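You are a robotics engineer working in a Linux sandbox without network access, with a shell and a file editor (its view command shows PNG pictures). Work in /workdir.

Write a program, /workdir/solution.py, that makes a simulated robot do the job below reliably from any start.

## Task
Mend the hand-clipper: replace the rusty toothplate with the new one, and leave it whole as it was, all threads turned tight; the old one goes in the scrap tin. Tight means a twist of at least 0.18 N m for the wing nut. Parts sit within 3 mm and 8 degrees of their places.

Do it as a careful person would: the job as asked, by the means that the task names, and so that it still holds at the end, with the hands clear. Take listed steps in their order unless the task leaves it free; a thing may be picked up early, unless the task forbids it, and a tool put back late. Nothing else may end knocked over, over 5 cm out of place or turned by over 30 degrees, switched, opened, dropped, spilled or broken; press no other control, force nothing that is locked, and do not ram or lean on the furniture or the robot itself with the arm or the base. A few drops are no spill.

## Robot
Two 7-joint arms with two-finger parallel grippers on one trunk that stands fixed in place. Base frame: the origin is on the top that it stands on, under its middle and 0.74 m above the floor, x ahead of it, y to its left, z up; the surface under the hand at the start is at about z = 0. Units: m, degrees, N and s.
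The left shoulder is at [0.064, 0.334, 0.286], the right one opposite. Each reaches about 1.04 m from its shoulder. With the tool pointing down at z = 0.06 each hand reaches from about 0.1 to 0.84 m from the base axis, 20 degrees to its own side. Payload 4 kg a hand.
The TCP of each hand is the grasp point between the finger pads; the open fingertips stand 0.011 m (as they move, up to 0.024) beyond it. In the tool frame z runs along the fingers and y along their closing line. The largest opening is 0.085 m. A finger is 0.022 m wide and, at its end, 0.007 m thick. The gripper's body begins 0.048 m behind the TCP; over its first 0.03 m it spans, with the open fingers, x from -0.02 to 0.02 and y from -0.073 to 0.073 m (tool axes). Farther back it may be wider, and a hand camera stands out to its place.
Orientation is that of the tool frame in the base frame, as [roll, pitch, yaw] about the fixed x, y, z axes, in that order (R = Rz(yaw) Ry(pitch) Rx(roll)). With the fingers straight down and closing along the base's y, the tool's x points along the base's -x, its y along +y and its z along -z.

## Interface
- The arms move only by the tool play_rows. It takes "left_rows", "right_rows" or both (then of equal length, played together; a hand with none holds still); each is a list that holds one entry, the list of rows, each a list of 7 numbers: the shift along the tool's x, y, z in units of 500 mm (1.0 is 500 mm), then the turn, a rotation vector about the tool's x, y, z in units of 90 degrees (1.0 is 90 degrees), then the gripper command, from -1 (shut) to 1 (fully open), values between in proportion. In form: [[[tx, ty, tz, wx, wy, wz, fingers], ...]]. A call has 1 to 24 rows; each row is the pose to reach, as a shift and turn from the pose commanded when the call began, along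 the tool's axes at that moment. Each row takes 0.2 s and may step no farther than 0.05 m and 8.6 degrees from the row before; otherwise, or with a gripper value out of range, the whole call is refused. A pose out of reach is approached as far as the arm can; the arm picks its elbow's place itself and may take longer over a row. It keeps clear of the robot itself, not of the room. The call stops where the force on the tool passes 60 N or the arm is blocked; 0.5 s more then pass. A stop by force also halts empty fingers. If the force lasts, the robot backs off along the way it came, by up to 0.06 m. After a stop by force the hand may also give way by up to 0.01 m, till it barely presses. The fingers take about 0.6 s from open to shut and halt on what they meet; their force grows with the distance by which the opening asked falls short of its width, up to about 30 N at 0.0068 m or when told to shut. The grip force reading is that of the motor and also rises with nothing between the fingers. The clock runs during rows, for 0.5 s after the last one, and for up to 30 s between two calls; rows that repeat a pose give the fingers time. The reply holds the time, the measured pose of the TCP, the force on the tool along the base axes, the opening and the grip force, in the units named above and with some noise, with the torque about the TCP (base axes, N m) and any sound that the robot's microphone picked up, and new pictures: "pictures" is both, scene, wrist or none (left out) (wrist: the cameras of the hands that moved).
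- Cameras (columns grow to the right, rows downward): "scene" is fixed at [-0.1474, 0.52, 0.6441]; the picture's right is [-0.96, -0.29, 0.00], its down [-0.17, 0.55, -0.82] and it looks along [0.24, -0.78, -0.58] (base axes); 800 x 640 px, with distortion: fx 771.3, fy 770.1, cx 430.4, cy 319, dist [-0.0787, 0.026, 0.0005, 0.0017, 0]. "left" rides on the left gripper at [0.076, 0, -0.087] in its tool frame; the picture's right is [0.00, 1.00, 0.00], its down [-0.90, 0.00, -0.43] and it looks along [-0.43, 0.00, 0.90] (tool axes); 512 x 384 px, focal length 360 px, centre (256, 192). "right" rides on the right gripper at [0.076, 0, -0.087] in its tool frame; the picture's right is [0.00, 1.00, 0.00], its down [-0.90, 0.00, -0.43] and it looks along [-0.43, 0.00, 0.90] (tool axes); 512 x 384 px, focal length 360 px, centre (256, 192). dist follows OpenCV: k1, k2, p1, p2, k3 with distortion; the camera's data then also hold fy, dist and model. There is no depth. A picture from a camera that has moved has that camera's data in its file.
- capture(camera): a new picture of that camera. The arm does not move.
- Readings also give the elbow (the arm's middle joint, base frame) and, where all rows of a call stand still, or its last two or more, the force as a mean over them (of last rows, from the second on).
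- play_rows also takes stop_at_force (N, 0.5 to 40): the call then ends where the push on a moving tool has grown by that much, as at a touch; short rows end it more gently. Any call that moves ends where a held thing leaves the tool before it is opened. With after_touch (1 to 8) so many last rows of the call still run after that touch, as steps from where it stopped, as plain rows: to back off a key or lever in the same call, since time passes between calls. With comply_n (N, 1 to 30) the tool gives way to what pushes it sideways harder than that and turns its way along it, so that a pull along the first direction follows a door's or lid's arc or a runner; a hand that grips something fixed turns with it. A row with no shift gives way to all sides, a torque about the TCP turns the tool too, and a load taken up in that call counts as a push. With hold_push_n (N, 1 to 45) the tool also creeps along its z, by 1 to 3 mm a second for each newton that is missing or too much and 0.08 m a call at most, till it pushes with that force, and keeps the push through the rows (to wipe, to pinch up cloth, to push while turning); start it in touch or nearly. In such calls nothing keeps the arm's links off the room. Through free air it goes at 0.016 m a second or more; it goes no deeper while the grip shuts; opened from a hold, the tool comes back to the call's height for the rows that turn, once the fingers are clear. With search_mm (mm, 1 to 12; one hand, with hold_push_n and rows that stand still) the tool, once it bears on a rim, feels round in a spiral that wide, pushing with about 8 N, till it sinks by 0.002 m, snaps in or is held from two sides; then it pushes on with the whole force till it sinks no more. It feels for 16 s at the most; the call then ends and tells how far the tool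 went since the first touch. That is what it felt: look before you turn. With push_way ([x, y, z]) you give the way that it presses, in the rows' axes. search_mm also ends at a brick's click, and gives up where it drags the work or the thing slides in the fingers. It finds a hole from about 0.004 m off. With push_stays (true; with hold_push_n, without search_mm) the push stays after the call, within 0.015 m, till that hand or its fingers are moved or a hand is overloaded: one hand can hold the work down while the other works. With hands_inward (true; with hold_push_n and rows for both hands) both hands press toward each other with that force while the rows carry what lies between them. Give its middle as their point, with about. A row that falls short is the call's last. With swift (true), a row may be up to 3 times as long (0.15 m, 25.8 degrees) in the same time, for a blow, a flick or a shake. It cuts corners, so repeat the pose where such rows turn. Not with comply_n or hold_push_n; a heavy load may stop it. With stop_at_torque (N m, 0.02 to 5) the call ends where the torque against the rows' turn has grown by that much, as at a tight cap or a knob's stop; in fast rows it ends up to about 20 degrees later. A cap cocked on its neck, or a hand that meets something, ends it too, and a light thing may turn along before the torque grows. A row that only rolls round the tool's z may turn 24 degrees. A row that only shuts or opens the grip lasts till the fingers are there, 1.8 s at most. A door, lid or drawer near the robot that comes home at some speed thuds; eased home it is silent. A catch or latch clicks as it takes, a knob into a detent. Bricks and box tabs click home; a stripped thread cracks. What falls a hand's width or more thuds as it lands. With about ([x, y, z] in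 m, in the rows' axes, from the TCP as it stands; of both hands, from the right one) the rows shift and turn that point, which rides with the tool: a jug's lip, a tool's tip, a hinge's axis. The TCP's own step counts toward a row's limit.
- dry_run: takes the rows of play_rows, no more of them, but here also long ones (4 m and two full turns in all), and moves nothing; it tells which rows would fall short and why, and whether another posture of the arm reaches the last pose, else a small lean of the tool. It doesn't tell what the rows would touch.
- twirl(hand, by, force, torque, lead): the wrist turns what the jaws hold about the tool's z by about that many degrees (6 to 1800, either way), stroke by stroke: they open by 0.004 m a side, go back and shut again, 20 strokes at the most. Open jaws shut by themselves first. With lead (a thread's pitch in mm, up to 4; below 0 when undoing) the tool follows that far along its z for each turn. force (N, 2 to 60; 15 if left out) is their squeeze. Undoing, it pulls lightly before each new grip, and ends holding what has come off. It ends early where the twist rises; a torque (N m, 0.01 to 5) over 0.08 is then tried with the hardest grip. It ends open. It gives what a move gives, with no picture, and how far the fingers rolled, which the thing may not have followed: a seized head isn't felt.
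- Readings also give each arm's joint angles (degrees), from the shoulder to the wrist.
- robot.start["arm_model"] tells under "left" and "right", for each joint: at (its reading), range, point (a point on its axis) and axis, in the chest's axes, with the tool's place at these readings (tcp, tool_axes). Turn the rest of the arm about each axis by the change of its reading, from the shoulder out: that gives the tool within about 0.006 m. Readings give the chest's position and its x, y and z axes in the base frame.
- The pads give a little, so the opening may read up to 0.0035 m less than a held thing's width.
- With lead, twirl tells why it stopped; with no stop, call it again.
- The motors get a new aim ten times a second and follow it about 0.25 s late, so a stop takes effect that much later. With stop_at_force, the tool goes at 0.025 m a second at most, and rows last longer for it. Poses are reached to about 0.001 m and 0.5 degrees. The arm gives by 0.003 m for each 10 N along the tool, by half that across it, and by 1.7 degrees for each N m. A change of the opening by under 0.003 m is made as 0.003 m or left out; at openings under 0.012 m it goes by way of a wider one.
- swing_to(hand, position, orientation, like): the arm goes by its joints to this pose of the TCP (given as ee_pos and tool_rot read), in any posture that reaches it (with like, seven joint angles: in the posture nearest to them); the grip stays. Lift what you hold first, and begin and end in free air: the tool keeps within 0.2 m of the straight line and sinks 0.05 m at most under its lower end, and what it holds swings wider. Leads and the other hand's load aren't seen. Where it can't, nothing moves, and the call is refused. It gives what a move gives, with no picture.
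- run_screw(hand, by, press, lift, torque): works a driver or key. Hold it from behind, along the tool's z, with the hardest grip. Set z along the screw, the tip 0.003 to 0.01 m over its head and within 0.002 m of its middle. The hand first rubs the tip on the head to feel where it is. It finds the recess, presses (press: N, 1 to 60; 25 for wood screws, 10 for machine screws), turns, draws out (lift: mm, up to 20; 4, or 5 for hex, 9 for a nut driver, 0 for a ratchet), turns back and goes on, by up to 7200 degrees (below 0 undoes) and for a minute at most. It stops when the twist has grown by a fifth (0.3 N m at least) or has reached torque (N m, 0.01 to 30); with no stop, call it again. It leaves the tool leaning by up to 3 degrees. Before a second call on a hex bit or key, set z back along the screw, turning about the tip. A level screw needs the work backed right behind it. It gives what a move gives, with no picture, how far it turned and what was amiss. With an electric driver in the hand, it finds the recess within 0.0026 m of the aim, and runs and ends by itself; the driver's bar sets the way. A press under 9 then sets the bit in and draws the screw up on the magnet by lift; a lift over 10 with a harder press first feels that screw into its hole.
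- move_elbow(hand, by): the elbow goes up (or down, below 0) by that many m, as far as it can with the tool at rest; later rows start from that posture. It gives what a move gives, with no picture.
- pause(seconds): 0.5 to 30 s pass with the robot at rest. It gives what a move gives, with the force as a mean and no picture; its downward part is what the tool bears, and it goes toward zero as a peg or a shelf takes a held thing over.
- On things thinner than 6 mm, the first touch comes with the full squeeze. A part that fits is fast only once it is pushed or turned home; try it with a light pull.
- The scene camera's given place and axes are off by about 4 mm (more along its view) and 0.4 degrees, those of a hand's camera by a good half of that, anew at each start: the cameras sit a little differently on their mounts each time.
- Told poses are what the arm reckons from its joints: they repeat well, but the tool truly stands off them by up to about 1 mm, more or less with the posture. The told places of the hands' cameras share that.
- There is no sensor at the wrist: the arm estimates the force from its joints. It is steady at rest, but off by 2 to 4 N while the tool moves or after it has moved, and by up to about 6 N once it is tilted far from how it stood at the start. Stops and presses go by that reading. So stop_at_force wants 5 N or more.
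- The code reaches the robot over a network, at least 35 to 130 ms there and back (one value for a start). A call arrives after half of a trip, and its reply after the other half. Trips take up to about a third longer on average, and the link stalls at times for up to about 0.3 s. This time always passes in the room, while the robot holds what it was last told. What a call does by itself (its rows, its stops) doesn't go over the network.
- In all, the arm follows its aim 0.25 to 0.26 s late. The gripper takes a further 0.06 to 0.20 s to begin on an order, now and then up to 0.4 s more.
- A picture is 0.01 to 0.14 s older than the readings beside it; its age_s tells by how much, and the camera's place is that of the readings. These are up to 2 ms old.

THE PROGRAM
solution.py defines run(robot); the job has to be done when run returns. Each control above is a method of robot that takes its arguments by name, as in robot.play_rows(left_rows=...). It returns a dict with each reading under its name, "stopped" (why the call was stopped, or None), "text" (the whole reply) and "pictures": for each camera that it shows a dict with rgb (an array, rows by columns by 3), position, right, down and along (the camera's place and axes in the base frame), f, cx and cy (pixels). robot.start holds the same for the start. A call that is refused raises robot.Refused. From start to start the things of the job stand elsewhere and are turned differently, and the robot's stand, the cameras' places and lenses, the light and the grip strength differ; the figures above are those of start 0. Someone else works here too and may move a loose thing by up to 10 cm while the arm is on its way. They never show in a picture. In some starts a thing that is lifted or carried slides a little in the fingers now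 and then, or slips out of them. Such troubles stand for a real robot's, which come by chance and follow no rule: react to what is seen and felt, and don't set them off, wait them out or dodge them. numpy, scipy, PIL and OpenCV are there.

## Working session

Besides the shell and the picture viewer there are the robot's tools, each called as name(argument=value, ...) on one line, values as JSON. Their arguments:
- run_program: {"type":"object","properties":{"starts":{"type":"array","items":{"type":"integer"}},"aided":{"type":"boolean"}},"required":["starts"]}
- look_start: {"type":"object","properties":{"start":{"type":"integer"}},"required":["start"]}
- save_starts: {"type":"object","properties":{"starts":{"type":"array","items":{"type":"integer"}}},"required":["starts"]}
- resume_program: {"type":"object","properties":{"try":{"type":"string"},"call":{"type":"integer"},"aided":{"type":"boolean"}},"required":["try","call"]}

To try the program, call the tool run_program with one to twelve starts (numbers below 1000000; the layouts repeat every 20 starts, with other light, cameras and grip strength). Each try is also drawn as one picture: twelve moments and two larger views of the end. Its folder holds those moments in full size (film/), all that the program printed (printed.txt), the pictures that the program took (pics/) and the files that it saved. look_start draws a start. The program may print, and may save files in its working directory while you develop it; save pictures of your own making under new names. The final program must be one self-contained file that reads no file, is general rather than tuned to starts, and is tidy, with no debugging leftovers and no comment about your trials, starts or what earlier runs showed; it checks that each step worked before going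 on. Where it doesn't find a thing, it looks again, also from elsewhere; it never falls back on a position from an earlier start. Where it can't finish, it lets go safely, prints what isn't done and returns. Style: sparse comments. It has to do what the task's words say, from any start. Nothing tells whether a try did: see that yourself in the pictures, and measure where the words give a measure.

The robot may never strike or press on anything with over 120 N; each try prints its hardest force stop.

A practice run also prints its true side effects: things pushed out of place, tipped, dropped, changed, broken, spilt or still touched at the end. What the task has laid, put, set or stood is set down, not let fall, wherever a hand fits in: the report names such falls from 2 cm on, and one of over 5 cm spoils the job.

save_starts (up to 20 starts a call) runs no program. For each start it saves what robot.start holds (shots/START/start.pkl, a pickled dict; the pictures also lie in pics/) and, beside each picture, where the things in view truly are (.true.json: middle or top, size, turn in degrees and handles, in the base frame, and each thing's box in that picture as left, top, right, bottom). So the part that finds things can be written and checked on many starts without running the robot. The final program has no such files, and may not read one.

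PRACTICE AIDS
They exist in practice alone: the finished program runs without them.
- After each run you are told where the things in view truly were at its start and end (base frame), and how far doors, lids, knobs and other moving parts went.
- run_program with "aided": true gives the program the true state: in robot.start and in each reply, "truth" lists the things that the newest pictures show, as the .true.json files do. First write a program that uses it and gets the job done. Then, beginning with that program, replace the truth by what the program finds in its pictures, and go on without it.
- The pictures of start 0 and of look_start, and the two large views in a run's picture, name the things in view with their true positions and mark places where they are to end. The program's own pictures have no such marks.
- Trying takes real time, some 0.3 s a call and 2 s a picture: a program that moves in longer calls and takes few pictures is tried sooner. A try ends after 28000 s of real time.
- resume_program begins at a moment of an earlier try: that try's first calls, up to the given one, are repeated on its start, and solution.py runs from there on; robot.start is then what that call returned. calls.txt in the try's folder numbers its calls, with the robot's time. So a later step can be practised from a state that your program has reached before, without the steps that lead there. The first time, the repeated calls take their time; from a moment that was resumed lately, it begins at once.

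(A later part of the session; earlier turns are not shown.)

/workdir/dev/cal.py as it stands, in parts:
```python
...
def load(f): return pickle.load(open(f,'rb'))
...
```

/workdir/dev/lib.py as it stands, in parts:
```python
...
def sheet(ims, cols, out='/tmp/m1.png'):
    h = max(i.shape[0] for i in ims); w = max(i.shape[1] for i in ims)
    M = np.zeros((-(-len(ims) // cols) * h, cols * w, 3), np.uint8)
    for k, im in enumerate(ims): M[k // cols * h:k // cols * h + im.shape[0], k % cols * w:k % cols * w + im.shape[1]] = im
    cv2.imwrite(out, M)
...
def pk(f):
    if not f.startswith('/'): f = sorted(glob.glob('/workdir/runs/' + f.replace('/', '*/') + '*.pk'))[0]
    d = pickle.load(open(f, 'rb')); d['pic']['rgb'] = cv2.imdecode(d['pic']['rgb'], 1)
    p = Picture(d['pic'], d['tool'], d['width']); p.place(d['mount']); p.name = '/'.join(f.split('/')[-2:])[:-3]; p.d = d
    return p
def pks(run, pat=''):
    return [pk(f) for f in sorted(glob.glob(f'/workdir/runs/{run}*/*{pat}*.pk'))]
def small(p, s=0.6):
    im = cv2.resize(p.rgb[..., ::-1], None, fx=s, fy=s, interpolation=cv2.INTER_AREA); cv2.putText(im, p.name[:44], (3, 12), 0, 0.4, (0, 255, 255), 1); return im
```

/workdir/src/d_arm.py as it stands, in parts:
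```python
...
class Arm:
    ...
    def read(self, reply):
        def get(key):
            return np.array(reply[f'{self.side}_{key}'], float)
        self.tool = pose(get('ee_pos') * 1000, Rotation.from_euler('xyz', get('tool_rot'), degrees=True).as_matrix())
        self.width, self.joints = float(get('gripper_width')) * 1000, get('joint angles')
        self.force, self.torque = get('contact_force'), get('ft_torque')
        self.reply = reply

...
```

```bash
cd /workdir; cat src/c_models.py src/d_arm.py; cat dev/lib.py dev/hook.py dev/e9.py
```

```text
def bore(x, y, r, z0, z1):
    return [circle(x, y, z1, r, 16), circle(x, y, z0, r, 16)[::-1]]


def slab(half, y0, y1, z0, z1):
    return box(-half, half, y0, y1, z0, z1)


# The clipper's parts are drawn as assembled: origin on the table under the stud, y toward the teeth.
STUD_TOP, PIN_TOP = 78.0, 41.0
BLOCK = Shape(
    [slab(54.5, -143.8, 49.5, 0, 30), slab(24.1, -28.1, 24.7, 30, 35), slab(24.1, 23, 36.1, 30, 34.3),
     *pair(box(22.2, 43.8, -25.9, 1.9, 30, 37)), box(18, 43.8, -111.7, -94.2, 30, 41.5), box(-43.8, -18, -111.7, -94.2, 30, 35),
     cylinder(0, 0, 2.9, 35, STUD_TOP, 12), *pair(cylinder(14, 16.8, 1.8, 35, PIN_TOP, 8)), cylinder(-9.9, -19.3, 1.8, 35, PIN_TOP, 8)],
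    [circle(x, y, 30.3, 3.7, 16) for x in (-46, 46) for y in (38, -132)] + [circle(x, -12, 38.6, 3.8, 16) for x in (-34, 34)], step=2.5)
PLATE = Shape(
    [slab(21.1, 9.1, 24.9, 35, 37.7), slab(21.1, 24.9, 33.5, 35, 37.3), slab(5.7, 13.4, 23.3, 37.7, 49)],
    bore(14, 16.8, 2.8, 35, 37.7) + bore(-14, 16.8, 2.8, 35, 37.7))
HANDLE = Shape(
    [cylinder(0, 0, 9.2, 35, 40.8), slab(8, 4.5, 12.4, 38.5, 40.8), box(-16.9, 3.1, -34.2, -7.8, 35, 40.8),
     box(-16.9, -13.4, -26.1, -15.5, 40.8, 51.4),
     *rod([(-9.6, -31), (-16.9, -54.5), (-25.9, -80), (-30.9, -105.2), (-30.1, -127.4), (-25.9, -141.8)], 40.4, 4.45, 5.4),
     *rod([(-26, -70.3), (-34.8, -67.6), (-42.1, -58.4)], 40.9, 2.3)],
    bore(0, 0, 3.3, 35, 40.8) + bore(-10, -19.3, 2.6, 35, 40.8))
LEVER = Shape(
    [cylinder(0, 0, 10.1, 41.5, 47.9), *pair(box(7.2, 10.5, 3, 22.3, 41.5, 47.9)), box(-12.3, 16.6, -29.5, -8.2, 41.5, 44.5),
     slab(10.5, -13.5, -11.4, 44.5, 49), slab(10.5, -29.7, -27.5, 44.5, 49), box(13, 17.1, -26.1, -15.2, 44.5, 51.4),
     *rod([(11.6, -30), (19.2, -54.5), (28.2, -80), (33.1, -105.1), (32, -126.9), (28.1, -140)], 46.9, 4.45, 5.4)],
    bore(0, 0, 3.3, 41.5, 47.9))
SPRING = Shape([cylinder(0, 0, 6, -12, 12, 16)[:, ::-1] + (0, -20.5, 50.5)])
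COVER = Shape(
    [slab(21.5, -30, 26.9, 57.7, 62), *pair(box(18.8, 21.5, -30, 26.9, 40, 57.7)), slab(18.8, 24.5, 26.9, 40, 57.7)],
    bore(0, 0, 3.5, 57.7, 62) + [np.array([(-7, 14.3, 62), (7, 14.3, 62), (0, 23.8, 62)])])
WASHER = Shape([cylinder(0, 0, 10.2, 62, 69.8)], bore(0, 0, 3, 62, 69.8))
WING = [(6, 71.8), (13.7, 76), (16.1, 84.7), (15.6, 88.6), (9.1, 87.1), (6.2, 78.9)]
NUT = Shape([cylinder(0, 0, 7.2, 70, 78.9), *pair(np.array([(x, y, z) for x, z in WING for y in (-2, 2)]))], bore(0, 0, 3.1, 70, 78.9))


DOWN = np.diag([-1.0, 1.0, -1.0])
SHOULDERS = {'left': np.array([60.0, 330.0, 286.0]), 'right': np.array([60.0, -330.0, 286.0])}
UPPER_ARM, FOREARM, HAND = 420.8, 314.4, 309.5
LENS, GAZE = np.array([76.0, 0.0, -87.0]), 25.5


class Trouble(Exception):
    """A step went wrong, and may be tried again."""


class Slipped(Trouble):
    pass


def tool_pose(p, yaw, tilt=0.0):
    """Fingers down; at yaw 0 they close along y with the camera toward -x. Tilt lowers the camera's side."""
    return pose(p, turn(UP * yaw) @ DOWN @ turn([0, -tilt, 0]))


def view_pose(target, yaw, distance, slant=GAZE):
    """The tool pose whose camera looks at the target, that many degrees off the vertical."""
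    T = tool_pose((0, 0, 0), yaw, slant - GAZE)
    return pose(target - apply(T, LENS + turn([0, -GAZE, 0]) @ UP * distance), T)


def lean(T):
    return rotvec(align(-UP, T[:3, 2]))


def heading(T):
    return yaw_of(turn(-lean(T)) @ T[:3, :3] @ DOWN)


def bearing(v):
    return np.degrees(np.arctan2(v[1], v[0]))


def posture(T):
    """The left arm with its elbow up: mm left to the ends of its reach, wrist roll, and elbow and wrist points."""
    shoulder, wrist = SHOULDERS['left'], apply(T, (0, 0, -HAND))
    line = wrist - shoulder
    d = np.clip(norm(line), 120, UPPER_ARM + FOREARM - 1)
    across = unit(np.cross(UP, line))
    elbow = shoulder + UPPER_ARM * turn(-across * np.degrees(np.arccos((UPPER_ARM ** 2 + d * d - FOREARM ** 2) / (2 * UPPER_ARM * d)))) @ unit(line)
    bend = np.cross(wrist - elbow, T[:3, 2])
    bend = unit(bend * np.sign(bend @ across) + 20 * across)
    roll = wrap(180 + np.degrees(np.arctan2(np.cross(bend, T[:3, 1]) @ T[:3, 2], bend @ T[:3, 1])))
    room = min(norm(line) - 245, 722 - norm(line), norm(line[:2]) - 150, 5 * (112 - angle(wrist - elbow, T[:3, 2])))
    return room, roll, elbow, wrist


def between(A, B, spin, shares):
    a, b, yaw = lean(A), lean(B), heading(A)
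    return [pose(A[:3, 3] + (B[:3, 3] - A[:3, 3]) * s, turn(a + (b - a) * s) @ turn(UP * (yaw + spin * s)) @ DOWN) for s in shares]


class Arm:
    def __init__(self, robot, side):
        self.robot, self.side, self.mount = robot, side, np.eye(4)
        self.read(robot.start)
        self.aim, self.opening = self.tool.copy(), self.width

    def read(self, reply):
        def get(key):
            return np.array(reply[f'{self.side}_{key}'], float)
        self.tool = pose(get('ee_pos') * 1000, Rotation.from_euler('xyz', get('tool_rot'), degrees=True).as_matrix())
        self.width, self.joints = float(get('gripper_width')) * 1000, get('joint angles')
        self.force, self.torque = get('contact_force'), get('ft_torque')
        self.reply = reply

    def rows(self, poses, openings):
        steps = [inv(self.aim) @ T for T in poses]
        return {self.side + '_rows': [[[float(v) for v in (*S[:3, 3] / 500, *rotvec(S) / 90, np.clip(w / 42.5 - 1, -1, 1))]
                                       for S, w in zip(steps, openings)]]}

    def play(self, poses, openings=None, **options):
        """Returns None when the rows ran to their end, else 'touch', 'short' or 'blocked'."""
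        openings = openings or [self.opening] * len(poses)
        for i in range(0, len(poses), 24):
            part = poses[i:i + 24]
            self.read(self.robot.play_rows(**self.rows(part, openings[i:i + 24]), **options))
            stopped, self.opening = self.reply['stopped'] or '', openings[i:i + 24][-1]
            if "row's line" in stopped:
                line = [T for A, B in zip([self.aim] + part, part) for T in between(A, B, wrap(heading(B) - heading(A)), np.linspace(0, 1, 11))]
                self.aim = min(line, key=lambda T: norm((T - self.tool)[:3] * (50, 50, 50, 1)))
                return 'touch'
            if stopped or 'out of reach' in self.reply['text']:
                self.aim = self.tool.copy()
                if 'left the tool' in stopped:
                    raise Slipped('it slipped out of the fingers')
                return 'touch' if 'as was asked' in stopped else 'blocked' if stopped else 'short'
            self.aim = part[-1].copy()
        return None

    def spin(self, T):
        """The turn about the vertical to T that the wrist's range allows."""
        least = wrap(heading(T) - heading(self.aim))
        if self.side == 'right' or abs(least) < 25 and norm(T[:3, 3] - self.aim[:3, 3]) < 120:
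            return least
        (_, now, _, wrist), (_, then, _, goal) = posture(self.aim), posture(T)
        now += 360 * round((self.joints[6] - now) / 360)
        now += wrap(bearing(goal - SHOULDERS['left']) - bearing(wrist - SHOULDERS['left']))
        rolls = {s: then + 360 * round((now - s - then) / 360) for s in (least, least - 360, least + 360)}
        return min(rolls, key=lambda s: abs(s) + 25 * max(abs(rolls[s]) - 175, 0))

    def path(self, T, pace, spin=None):
        spin = self.spin(T) if spin is None else spin
        n = int(np.ceil(max(norm(T[:3, 3] - self.aim[:3, 3]) / pace, (abs(spin) + norm(lean(T) - lean(self.aim))) / 8, 1)))
        return between(self.aim, T, spin, np.arange(1, n + 1) / n)

    def move(self, T, opening=None, pace=40, **options):
        poses = self.path(T, pace)
        return self.play(poses, None if opening is None else [opening] * len(poses), **options)

    def grip(self, opening):
        self.play([self.aim], [opening])

    def miss(self, T, point):
        return apply(T, point) - apply(self.tool, point)

    def settle(self, T, point=(0, 0, 0), within=0.4, tries=4):
        """Take out the arm's steady error at a point of the tool."""
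        for _ in range(tries):
            if np.abs(self.miss(T, point)).max() <= within and norm(rotvec(inv(T) @ self.tool)) < 0.45:
                break
            error = inv(self.aim) @ self.tool
            self.aim = self.aim @ pose(0.7 * error[:3, 3], turn(0.7 * rotvec(error)))
            self.move(T)

    def raise_elbow(self):
        self.read(self.robot.move_elbow(hand=self.side, by=0.3))

    def picture(self):
        picture = Picture(self.robot.capture(camera=self.side)['pictures'][self.side], self.tool, self.width)
        picture.place(self.mount)
        return picture
import pickle, glob, sys, re, time
for f in sorted(glob.glob('/workdir/src/*.py')):
    exec(compile(open(f).read(), f, 'exec'))
CAL = {s: np.load(f'/workdir/dev/cal{s}.npy') for s in (5, 16)}
def mount_of(s): return pose(CAL[s][:3] * 1000, turn(np.degrees(CAL[s][3:])))
def old(name):
    f = glob.glob('/workdir/runs/' + name.replace('/', '*/') + '.pkl')[0]
    d = pickle.load(open(f, 'rb'))
    p = Picture(d['pic'], pose(d['p'] * 1000, d['R']), d['w'] * 1000)
    s = int(re.search(r'start(\d+)', f).group(1))
    if s in CAL: p.place(mount_of(s))
    p.name = name
    return p
def draw(pic, items, scale=3, crop=None, hand=False):
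    im = cv2.resize(pic.rgb[..., ::-1], None, fx=scale, fy=scale, interpolation=cv2.INTER_CUBIC)
    allp = []
    for k, (shape, T) in enumerate(items):
        idx, X, u, n = pic.edges(shape, T, [o for j, o in enumerate(items) if j != k])
        allp.append(u)
        for q in (u + 0.5) * scale - 0.5: cv2.circle(im, (int(round(q[0] * 16)), int(round(q[1] * 16))), 14, [(0, 0, 255), (0, 255, 0), (255, 0, 255)][k % 3], -1, cv2.LINE_AA, 4)
    if hand:
        h = hand_shape(pic.width); i = h.outline(apply(inv(pic.tool), pic.eye))
        for q in (pic.project(apply(pic.tool, h.points[i])) + 0.5) * scale: cv2.circle(im, (int(np.clip(q[0], -9, 9999)), int(np.clip(q[1], -9, 9999))), 2, (0, 255, 255), -1)
    if crop:
        u = np.vstack(allp[:1]); c = (u.min(0) + u.max(0)) / 2 if len(u) else pic.size / 2
        c = np.clip(c, np.array(crop) / 2, pic.size - np.array(crop) / 2)
        x0, y0 = ((c - np.array(crop) / 2) * scale).astype(int)
        im = im[y0:y0 + int(crop[1] * scale), x0:x0 + int(crop[0] * scale)].copy()
    cv2.putText(im, getattr(pic, 'name', ''), (3, 12), 0, 0.45, (0, 255, 255), 1)
    return im
def sheet(ims, cols, out='/tmp/m1.png'):
    h = max(i.shape[0] for i in ims); w = max(i.shape[1] for i in ims)
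    M = np.zeros((-(-len(ims) // cols) * h, cols * w, 3), np.uint8)
    for k, im in enumerate(ims): M[k // cols * h:k // cols * h + im.shape[0], k % cols * w:k % cols * w + im.shape[1]] = im
    cv2.imwrite(out, M)
np.set_printoptions(precision=2, suppress=True, linewidth=200)
def pk(f):
    if not f.startswith('/'): f = sorted(glob.glob('/workdir/runs/' + f.replace('/', '*/') + '*.pk'))[0]
    d = pickle.load(open(f, 'rb')); d['pic']['rgb'] = cv2.imdecode(d['pic']['rgb'], 1)
    p = Picture(d['pic'], d['tool'], d['width']); p.place(d['mount']); p.name = '/'.join(f.split('/')[-2:])[:-3]; p.d = d
    return p
def pks(run, pat=''):
    return [pk(f) for f in sorted(glob.glob(f'/workdir/runs/{run}*/*{pat}*.pk'))]
def small(p, s=0.6):
    im = cv2.resize(p.rgb[..., ::-1], None, fx=s, fy=s, interpolation=cv2.INTER_AREA); cv2.putText(im, p.name[:44], (3, 12), 0, 0.4, (0, 255, 255), 1); return im


import pickle as _pickle, sys as _sys
np.set_printoptions(precision=2, suppress=True, linewidth=200)
_count = [0]; _last = [None]
_picture = Arm.picture
def _logged(self):
    real, got = self.robot, {}
    class Tap:
        def capture(_, **k):
            got.update(real.capture(**k)); return got
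    self.robot = Tap(); p = _picture(self); self.robot = real; _count[0] += 1; _last[0] = got.get('truth')
    who = _sys._getframe(1).f_code.co_name + '-' + _sys._getframe(2).f_code.co_name
    p.name = f'{_count[0]:03d}_{who}'
    d = dict(got['pictures'][self.side]); d['rgb'] = cv2.imencode('.png', d['rgb'])[1]
    _pickle.dump(dict(pic=d, tool=self.tool, width=self.width, mount=self.mount, truth=got.get('truth'), t=self.reply['t'], state=_state()), open(p.name.replace('<', '').replace('>', '') + '.pk', 'wb'))
    return p
_state = lambda: None
Arm.picture = _logged
_play = Arm.play
def _played(self, poses, openings=None, **o):
    try: r = _play(self, poses, openings, **o)
    except Slipped:
        print('   SLIP at', self.tool[:3, 3], 't', self.reply['t']); raise
    if r in ('short', 'blocked'): print('   ', r, self.tool[:3, 3], 't', self.reply['t'], [l[:170] for l in self.reply['text'].split('\n') if 'reach' in l or 'stopped' in l][:1])
    return r
Arm.play = _played


def run(robot):
    L, R = Arm(robot, 'left'), Arm(robot, 'right')
    for A in (L, R): A.move(pose([*A.aim[:2, 3], max(A.aim[2, 3], 340)], A.aim))
    b = bearing(R.aim[:3, 3] - SHOULDERS['right'])
    R.move(tool_pose(SHOULDERS['right'] + turn(UP * b) @ [300, 0, 114], heading(R.aim)))
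    R.move(tool_pose(SHOULDERS['right'] + turn(UP * -80) @ [300, 0, 114], heading(R.aim) - 80 - b)); R.raise_elbow()
    for (x, y), yaw, tilt in [((380, 0), 0, -15), ((400, 230), 30, -15), ((350, 200), 180, 0), ((330, 20), 180, -5), ((300, -130), 180, -10), ((240, -120), 90, -22)]:
        T = tool_pose((x, y, 400), yaw, tilt)
        L.move(T); L.raise_elbow(); L.picture()
```

View /workdir/start0/pics/000_scene.png

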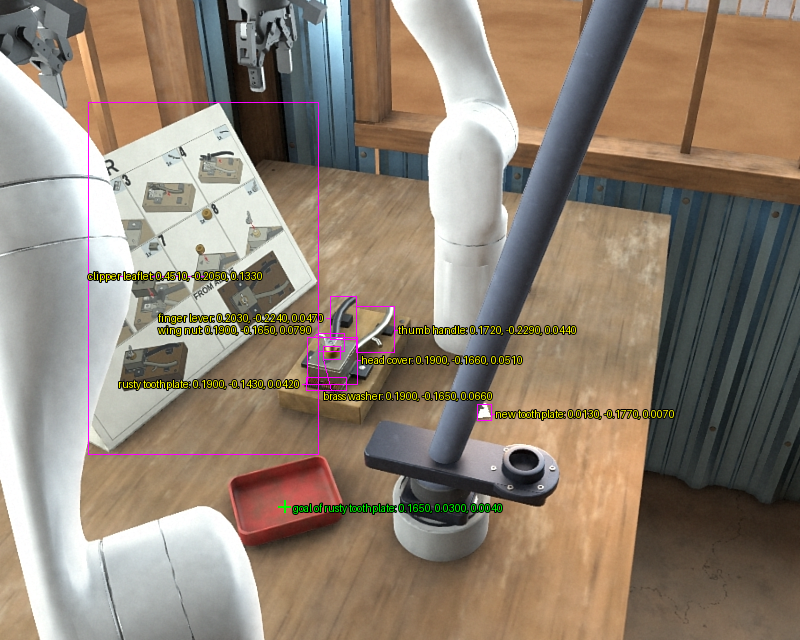

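```bash
cd /workdir; ls shots shots/0 shots/0/pics runs/012_start9; cat shots/0/pics/*scene.true.json | head -c 3500; cat > /tmp/a.py <<'E'
exec(open('/workdir/dev/lib.py').read())
ims=[]
for r in ['011','012_start9']:
    ims+= [small(p,1.0) for p in pks(r)]
sheet(ims,3)
E
python /tmp/a.py
```

```text
runs/012_start9:
001_run-module.pk
002_run-module.pk
003_run-module.pk
004_run-module.pk
005_run-module.pk
006_run-module.pk
calls.txt
film
film.png
pics
printed.txt
solution.py

shots:
0
1
10
11
12
13
14
15
16
17
18
19
2
3
4
5
6
7
8
9

shots/0:
pics
start.pkl

shots/0/pics:
000_left.json
000_left.png
000_left.true.json
000_right.json
000_right.png
000_right.true.json
000_scene.json
000_scene.png
000_scene.true.json
{"time_s": 0.0, "things": [{"name": "new toothplate", "centre": [0.013, -0.177, 0.007], "size": [0.042, 0.024, 0.015], "yaw": 26.0, "tilt": 0, "foot_top_z": [0.0, 0.015], "box": [477, 404, 491, 420]}, {"name": "thumb handle", "centre": [0.172, -0.229, 0.044], "size": [0.054, 0.154, 0.017], "yaw": 0.0, "tilt": 0, "foot_top_z": [0.035, 0.052], "box": [356, 306, 394, 352]}, {"name": "finger lever", "centre": [0.203, -0.224, 0.047], "size": [0.051, 0.162, 0.01], "yaw": 0.0, "tilt": 0, "foot_top_z": [0.041, 0.052], "box": [330, 296, 356, 339]}, {"name": "head cover", "centre": [0.19, -0.166, 0.051], "size": [0.043, 0.057, 0.022], "yaw": 0.0, "tilt": 0, "foot_top_z": [0.04, 0.062], "box": [307, 337, 357, 384]}, {"name": "brass washer", "centre": [0.19, -0.165, 0.066], "size": [0.02, 0.02, 0.008], "yaw": 0.0, "tilt": 0, "foot_top_z": [0.062, 0.07], "box": [323, 346, 340, 359]}, {"name": "wing nut", "centre": [0.19, -0.165, 0.079], "size": [0.034, 0.014, 0.019], "yaw": 0.0, "tilt": 0, "foot_top_z": [0.07, 0.089], "box": [318, 333, 344, 351]}, {"name": "rusty toothplate",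 "centre": [0.19, -0.143, 0.042], "size": [0.042, 0.024, 0.015], "yaw": 0.0, "tilt": 0, "foot_top_z": [0.035, 0.05], "box": [306, 377, 346, 390]}, {"name": "scrap tin", "top": [0.165, 0.03, 0.004], "size": [0.1, 0.076], "yaw": 38.0}, {"name": "clipper leaflet", "centre": [0.451, -0.205, 0.133], "size": [0.42, 0.193, 0.265], "yaw": -101.0, "tilt": 0, "foot_top_z": [0.0, 0.265], "box": [88, 102, 318, 454]}]}
```

View /tmp/m1.png

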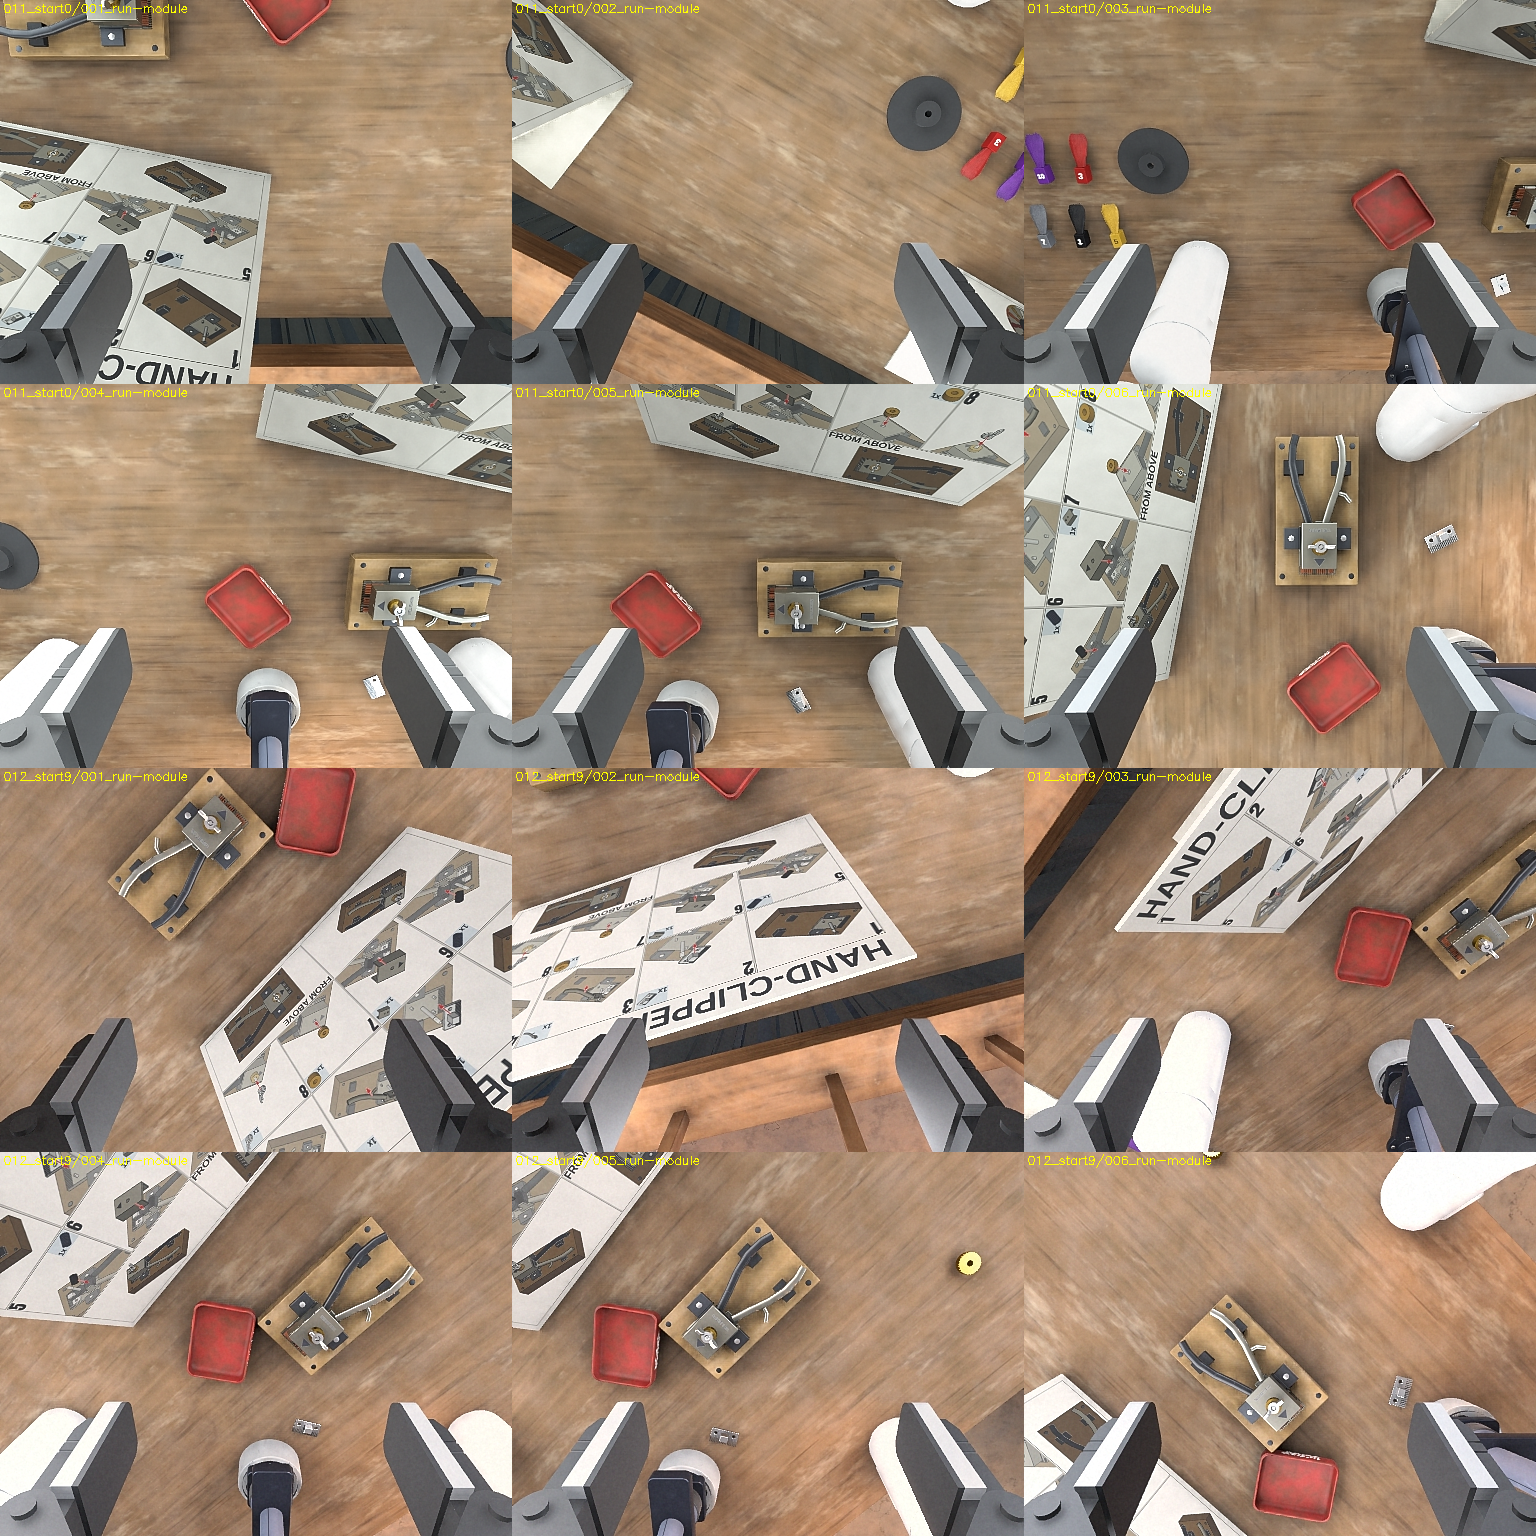

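```bash
cd /workdir; cat > /tmp/a.py <<'E'
import json,glob
for s in range(20):
    th={}
    for f in glob.glob(f'shots/{s}/pics/*.true.json'):
        for t in json.load(open(f))['things']: th[t['name']]=t
    def g(n):
        t=th.get(n)
        if not t: return '-'*15
        c=t.get('centre') or t.get('top'); return f"{c[0]*1000:4.0f},{c[1]*1000:4.0f},{t['yaw']:4.0f} "
    print(f'{s:2d} nut',g('wing nut'),'plate',g('new toothplate'),'tin',g('scrap tin'),'leaf',g('clipper leaflet'), [n for n in th if n not in ('wing nut','new toothplate','scrap tin','clipper leaflet','thumb handle','finger lever','head cover','brass washer','rusty toothplate')])
E
python /tmp/a.py; ls runs/009_start5 | tr '\n' ' '; ls runs/008_start5 | tr '\n' ' '
```

```text
 0 nut  190,-165,   0  plate   13,-177,  26  tin  165,  30,  38  leaf  451,-205,-101  []
 1 nut  290,-165,   0  plate  169, -34,  75  tin  292,   5, -91  leaf  515,-161, -82  []
 2 nut  140, -65,   0  plate   60, 218, 164  tin  189, 138, -82  leaf  308,-239, -91  []
 3 nut  290,-215,   0  plate  363,-113,-128  tin  279,  19, 121  leaf  591,-240, -94  []
 4 nut  240,-115,   0  plate  148, -25, -39  tin  270, 155, -90  leaf  425,-278, -93  []
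 5 nut  240,-165,   0  plate  134,-136, -31  tin  221, 109, 144  leaf  524,-203, -94  []
 6 nut  290,-115,   0  plate  185, -56,-154  tin  338,  79,  38  leaf  499,-223, -91  []
 7 nut  290,-115,   0  plate  246,  14, 151  tin  220, 144,  -9  leaf  516,-170, -86  []
 8 nut  240,-115,   0  plate   94,  42,  97  tin  252,  82, -92  leaf  445,-246, -96  []
 9 nut  251, -53,  45  plate   72, -59,  75  tin  221,  72, -10  leaf  462, 129, -42  ['brass thumb nut']
10 nut  140, -15,   0  plate   49, 158, -25  tin  198, 152, -37  leaf  445,-133, -93  []
11 nut  240,-215,   0  plate  168, -99, 103  tin  248,  17, 151  leaf  536,-256, -86  []
12 nut  290,-215,   0  plate  294, -41,  70  tin  320,  55, -90  leaf  516,-324, -82  []
13 nut  290,-165,   0  plate  148, -63,-156  tin  258, 106,  92  leaf  510,-105, -94  []
14 nut  290,-165,   0  plate  175,-148, 138  tin  296, -40, -89  leaf  512,-259, -75  []
15 nut  240,-215,   0  plate   65,-181, -29  tin  270,  55, -90  leaf  421,-243, -94  []
16 nut  240,-165,   0  plate  301, -64,  -4  tin  270, 105, -90  leaf  546,-275, -90  []
17 nut  240,-165,   0  plate  127,-225, 157  tin  220, 104,  20  leaf  429,-283, -90  []
18 nut  240,-115,   0  plate  122,  60, -51  tin  312,   3, -83  leaf  530,-204, -96  []
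19 nut  140,-115,   0  plate  129, -15,  58  tin --------------- leaf  386, -95,-104  []
base0.pkl base1.pkl base2.pkl base3.pkl base4.pkl base5.pkl base6.pkl calls.txt cover0.pkl cover1.pkl cover2.pkl cover3.pkl film film.png handle0.pkl handle1.pkl handle2.pkl handle3.pkl handle4.pkl handle5.pkl handleall0.pkl handleall1.pkl handleall2.pkl lever0.pkl lever1.pkl lever2.pkl lever3.pkl lever4.pkl lever5.pkl leverall0.pkl leverall1.pkl leverall2.pkl new0.pkl new1.pkl new2.pkl new3.pkl new4.pkl nut0.pkl nut1.pkl nut2.pkl nut3.pkl nut4.pkl pics printed.txt solution.py washer0.pkl washer1.pkl calls.txt cover_above.pkl cover_done.pkl cover_in.pkl cover_pre.pkl cover_shut.pkl film film.png handle_above.pkl handle_done.pkl handle_in.pkl handle_pre.pkl handle_shut.pkl lever_above.pkl lever_done.pkl lever_in.pkl lever_pre.pkl lever_shut.pkl new_above.pkl new_done.pkl new_in.pkl new_near.pkl new_over.pkl new_pins.pkl new_shut.pkl new_up.pkl pics printed.txt solution.py washer_above.pkl washer_done.pkl washer_in.pkl washer_pre.pkl washer_shut.pkl 
```

```bash
cd /workdir; cat > /tmp/a.py <<'E'
exec(open('/workdir/dev/lib.py').read())
def chroma(rgb):
    r,g,b = cv2.split(np.log(cv2.GaussianBlur(rgb.astype(np.float32),(0,0),1.0)+8))
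    return cv2.merge([r-b, r+b-2*g, (r+g+b)/3])
ims=[]
for r in ['011']+[f'012_start{s}' for s in (2,9,10,12,17,19,34)]:
    P=pks(r) if r=='011' else [pk(f) for f in sorted(glob.glob(f'/workdir/runs/{r}/*.pk'))]
    C=np.vstack([chroma(p.rgb)[::4,::4].reshape(-1,3) for p in P])
    sel=C[(C[:,0]>0.25)&(C[:,0]<0.9)]
    m=np.median(sel,0)
    print(r,m,np.percentile(sel[:,0],[5,25,75,95]),np.percentile(sel[:,1],[5,25,75,95]))
    if r in('011','012_start9','012_start17','012_start12'):
      for p in (P[0],P[2],P[4],P[5]):
        c=chroma(p.rgb)-m
        w=(c[...,0]>-0.24)&(c[...,0]<0.3)&(np.abs(c[...,1])<0.11)&(c[...,2]>-0.9)
        im=p.rgb[...,::-1].copy(); im[~w]=im[~w]//2+np.array([127,0,0],np.uint8)
        ims.append(cv2.resize(im,None,fx=.75,fy=.75,interpolation=cv2.INTER_AREA))
sheet(ims,4)
E
python /tmp/a.py
```

```text
011 [ 0.4  -0.06  4.91] [0.32 0.37 0.43 0.54] [-0.09 -0.07 -0.04 -0.02]
012_start2 [ 0.41 -0.03  4.78] [0.33 0.38 0.44 0.56] [-0.07 -0.05 -0.02  0.01]
012_start9 [0.41 0.01 4.95] [0.33 0.38 0.45 0.59] [-0.06 -0.01  0.02  0.06]
012_start10 [ 0.32 -0.01  4.86] [0.26 0.29 0.35 0.49] [-0.04 -0.02  0.01  0.04]
012_start12 [ 0.38 -0.05  4.95] [0.31 0.35 0.41 0.53] [-0.08 -0.06 -0.04  0.  ]
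012_start17 [ 0.3  -0.07  4.9 ] [0.26 0.28 0.33 0.5 ] [-0.11 -0.08 -0.06 -0.01]
012_start19 [ 0.37 -0.06  4.86] [0.29 0.34 0.4  0.53] [-0.1  -0.07 -0.05 -0.02]
012_start34 [ 0.39 -0.05  4.94] [0.31 0.36 0.42 0.52] [-0.09 -0.07 -0.04 -0.01]
```

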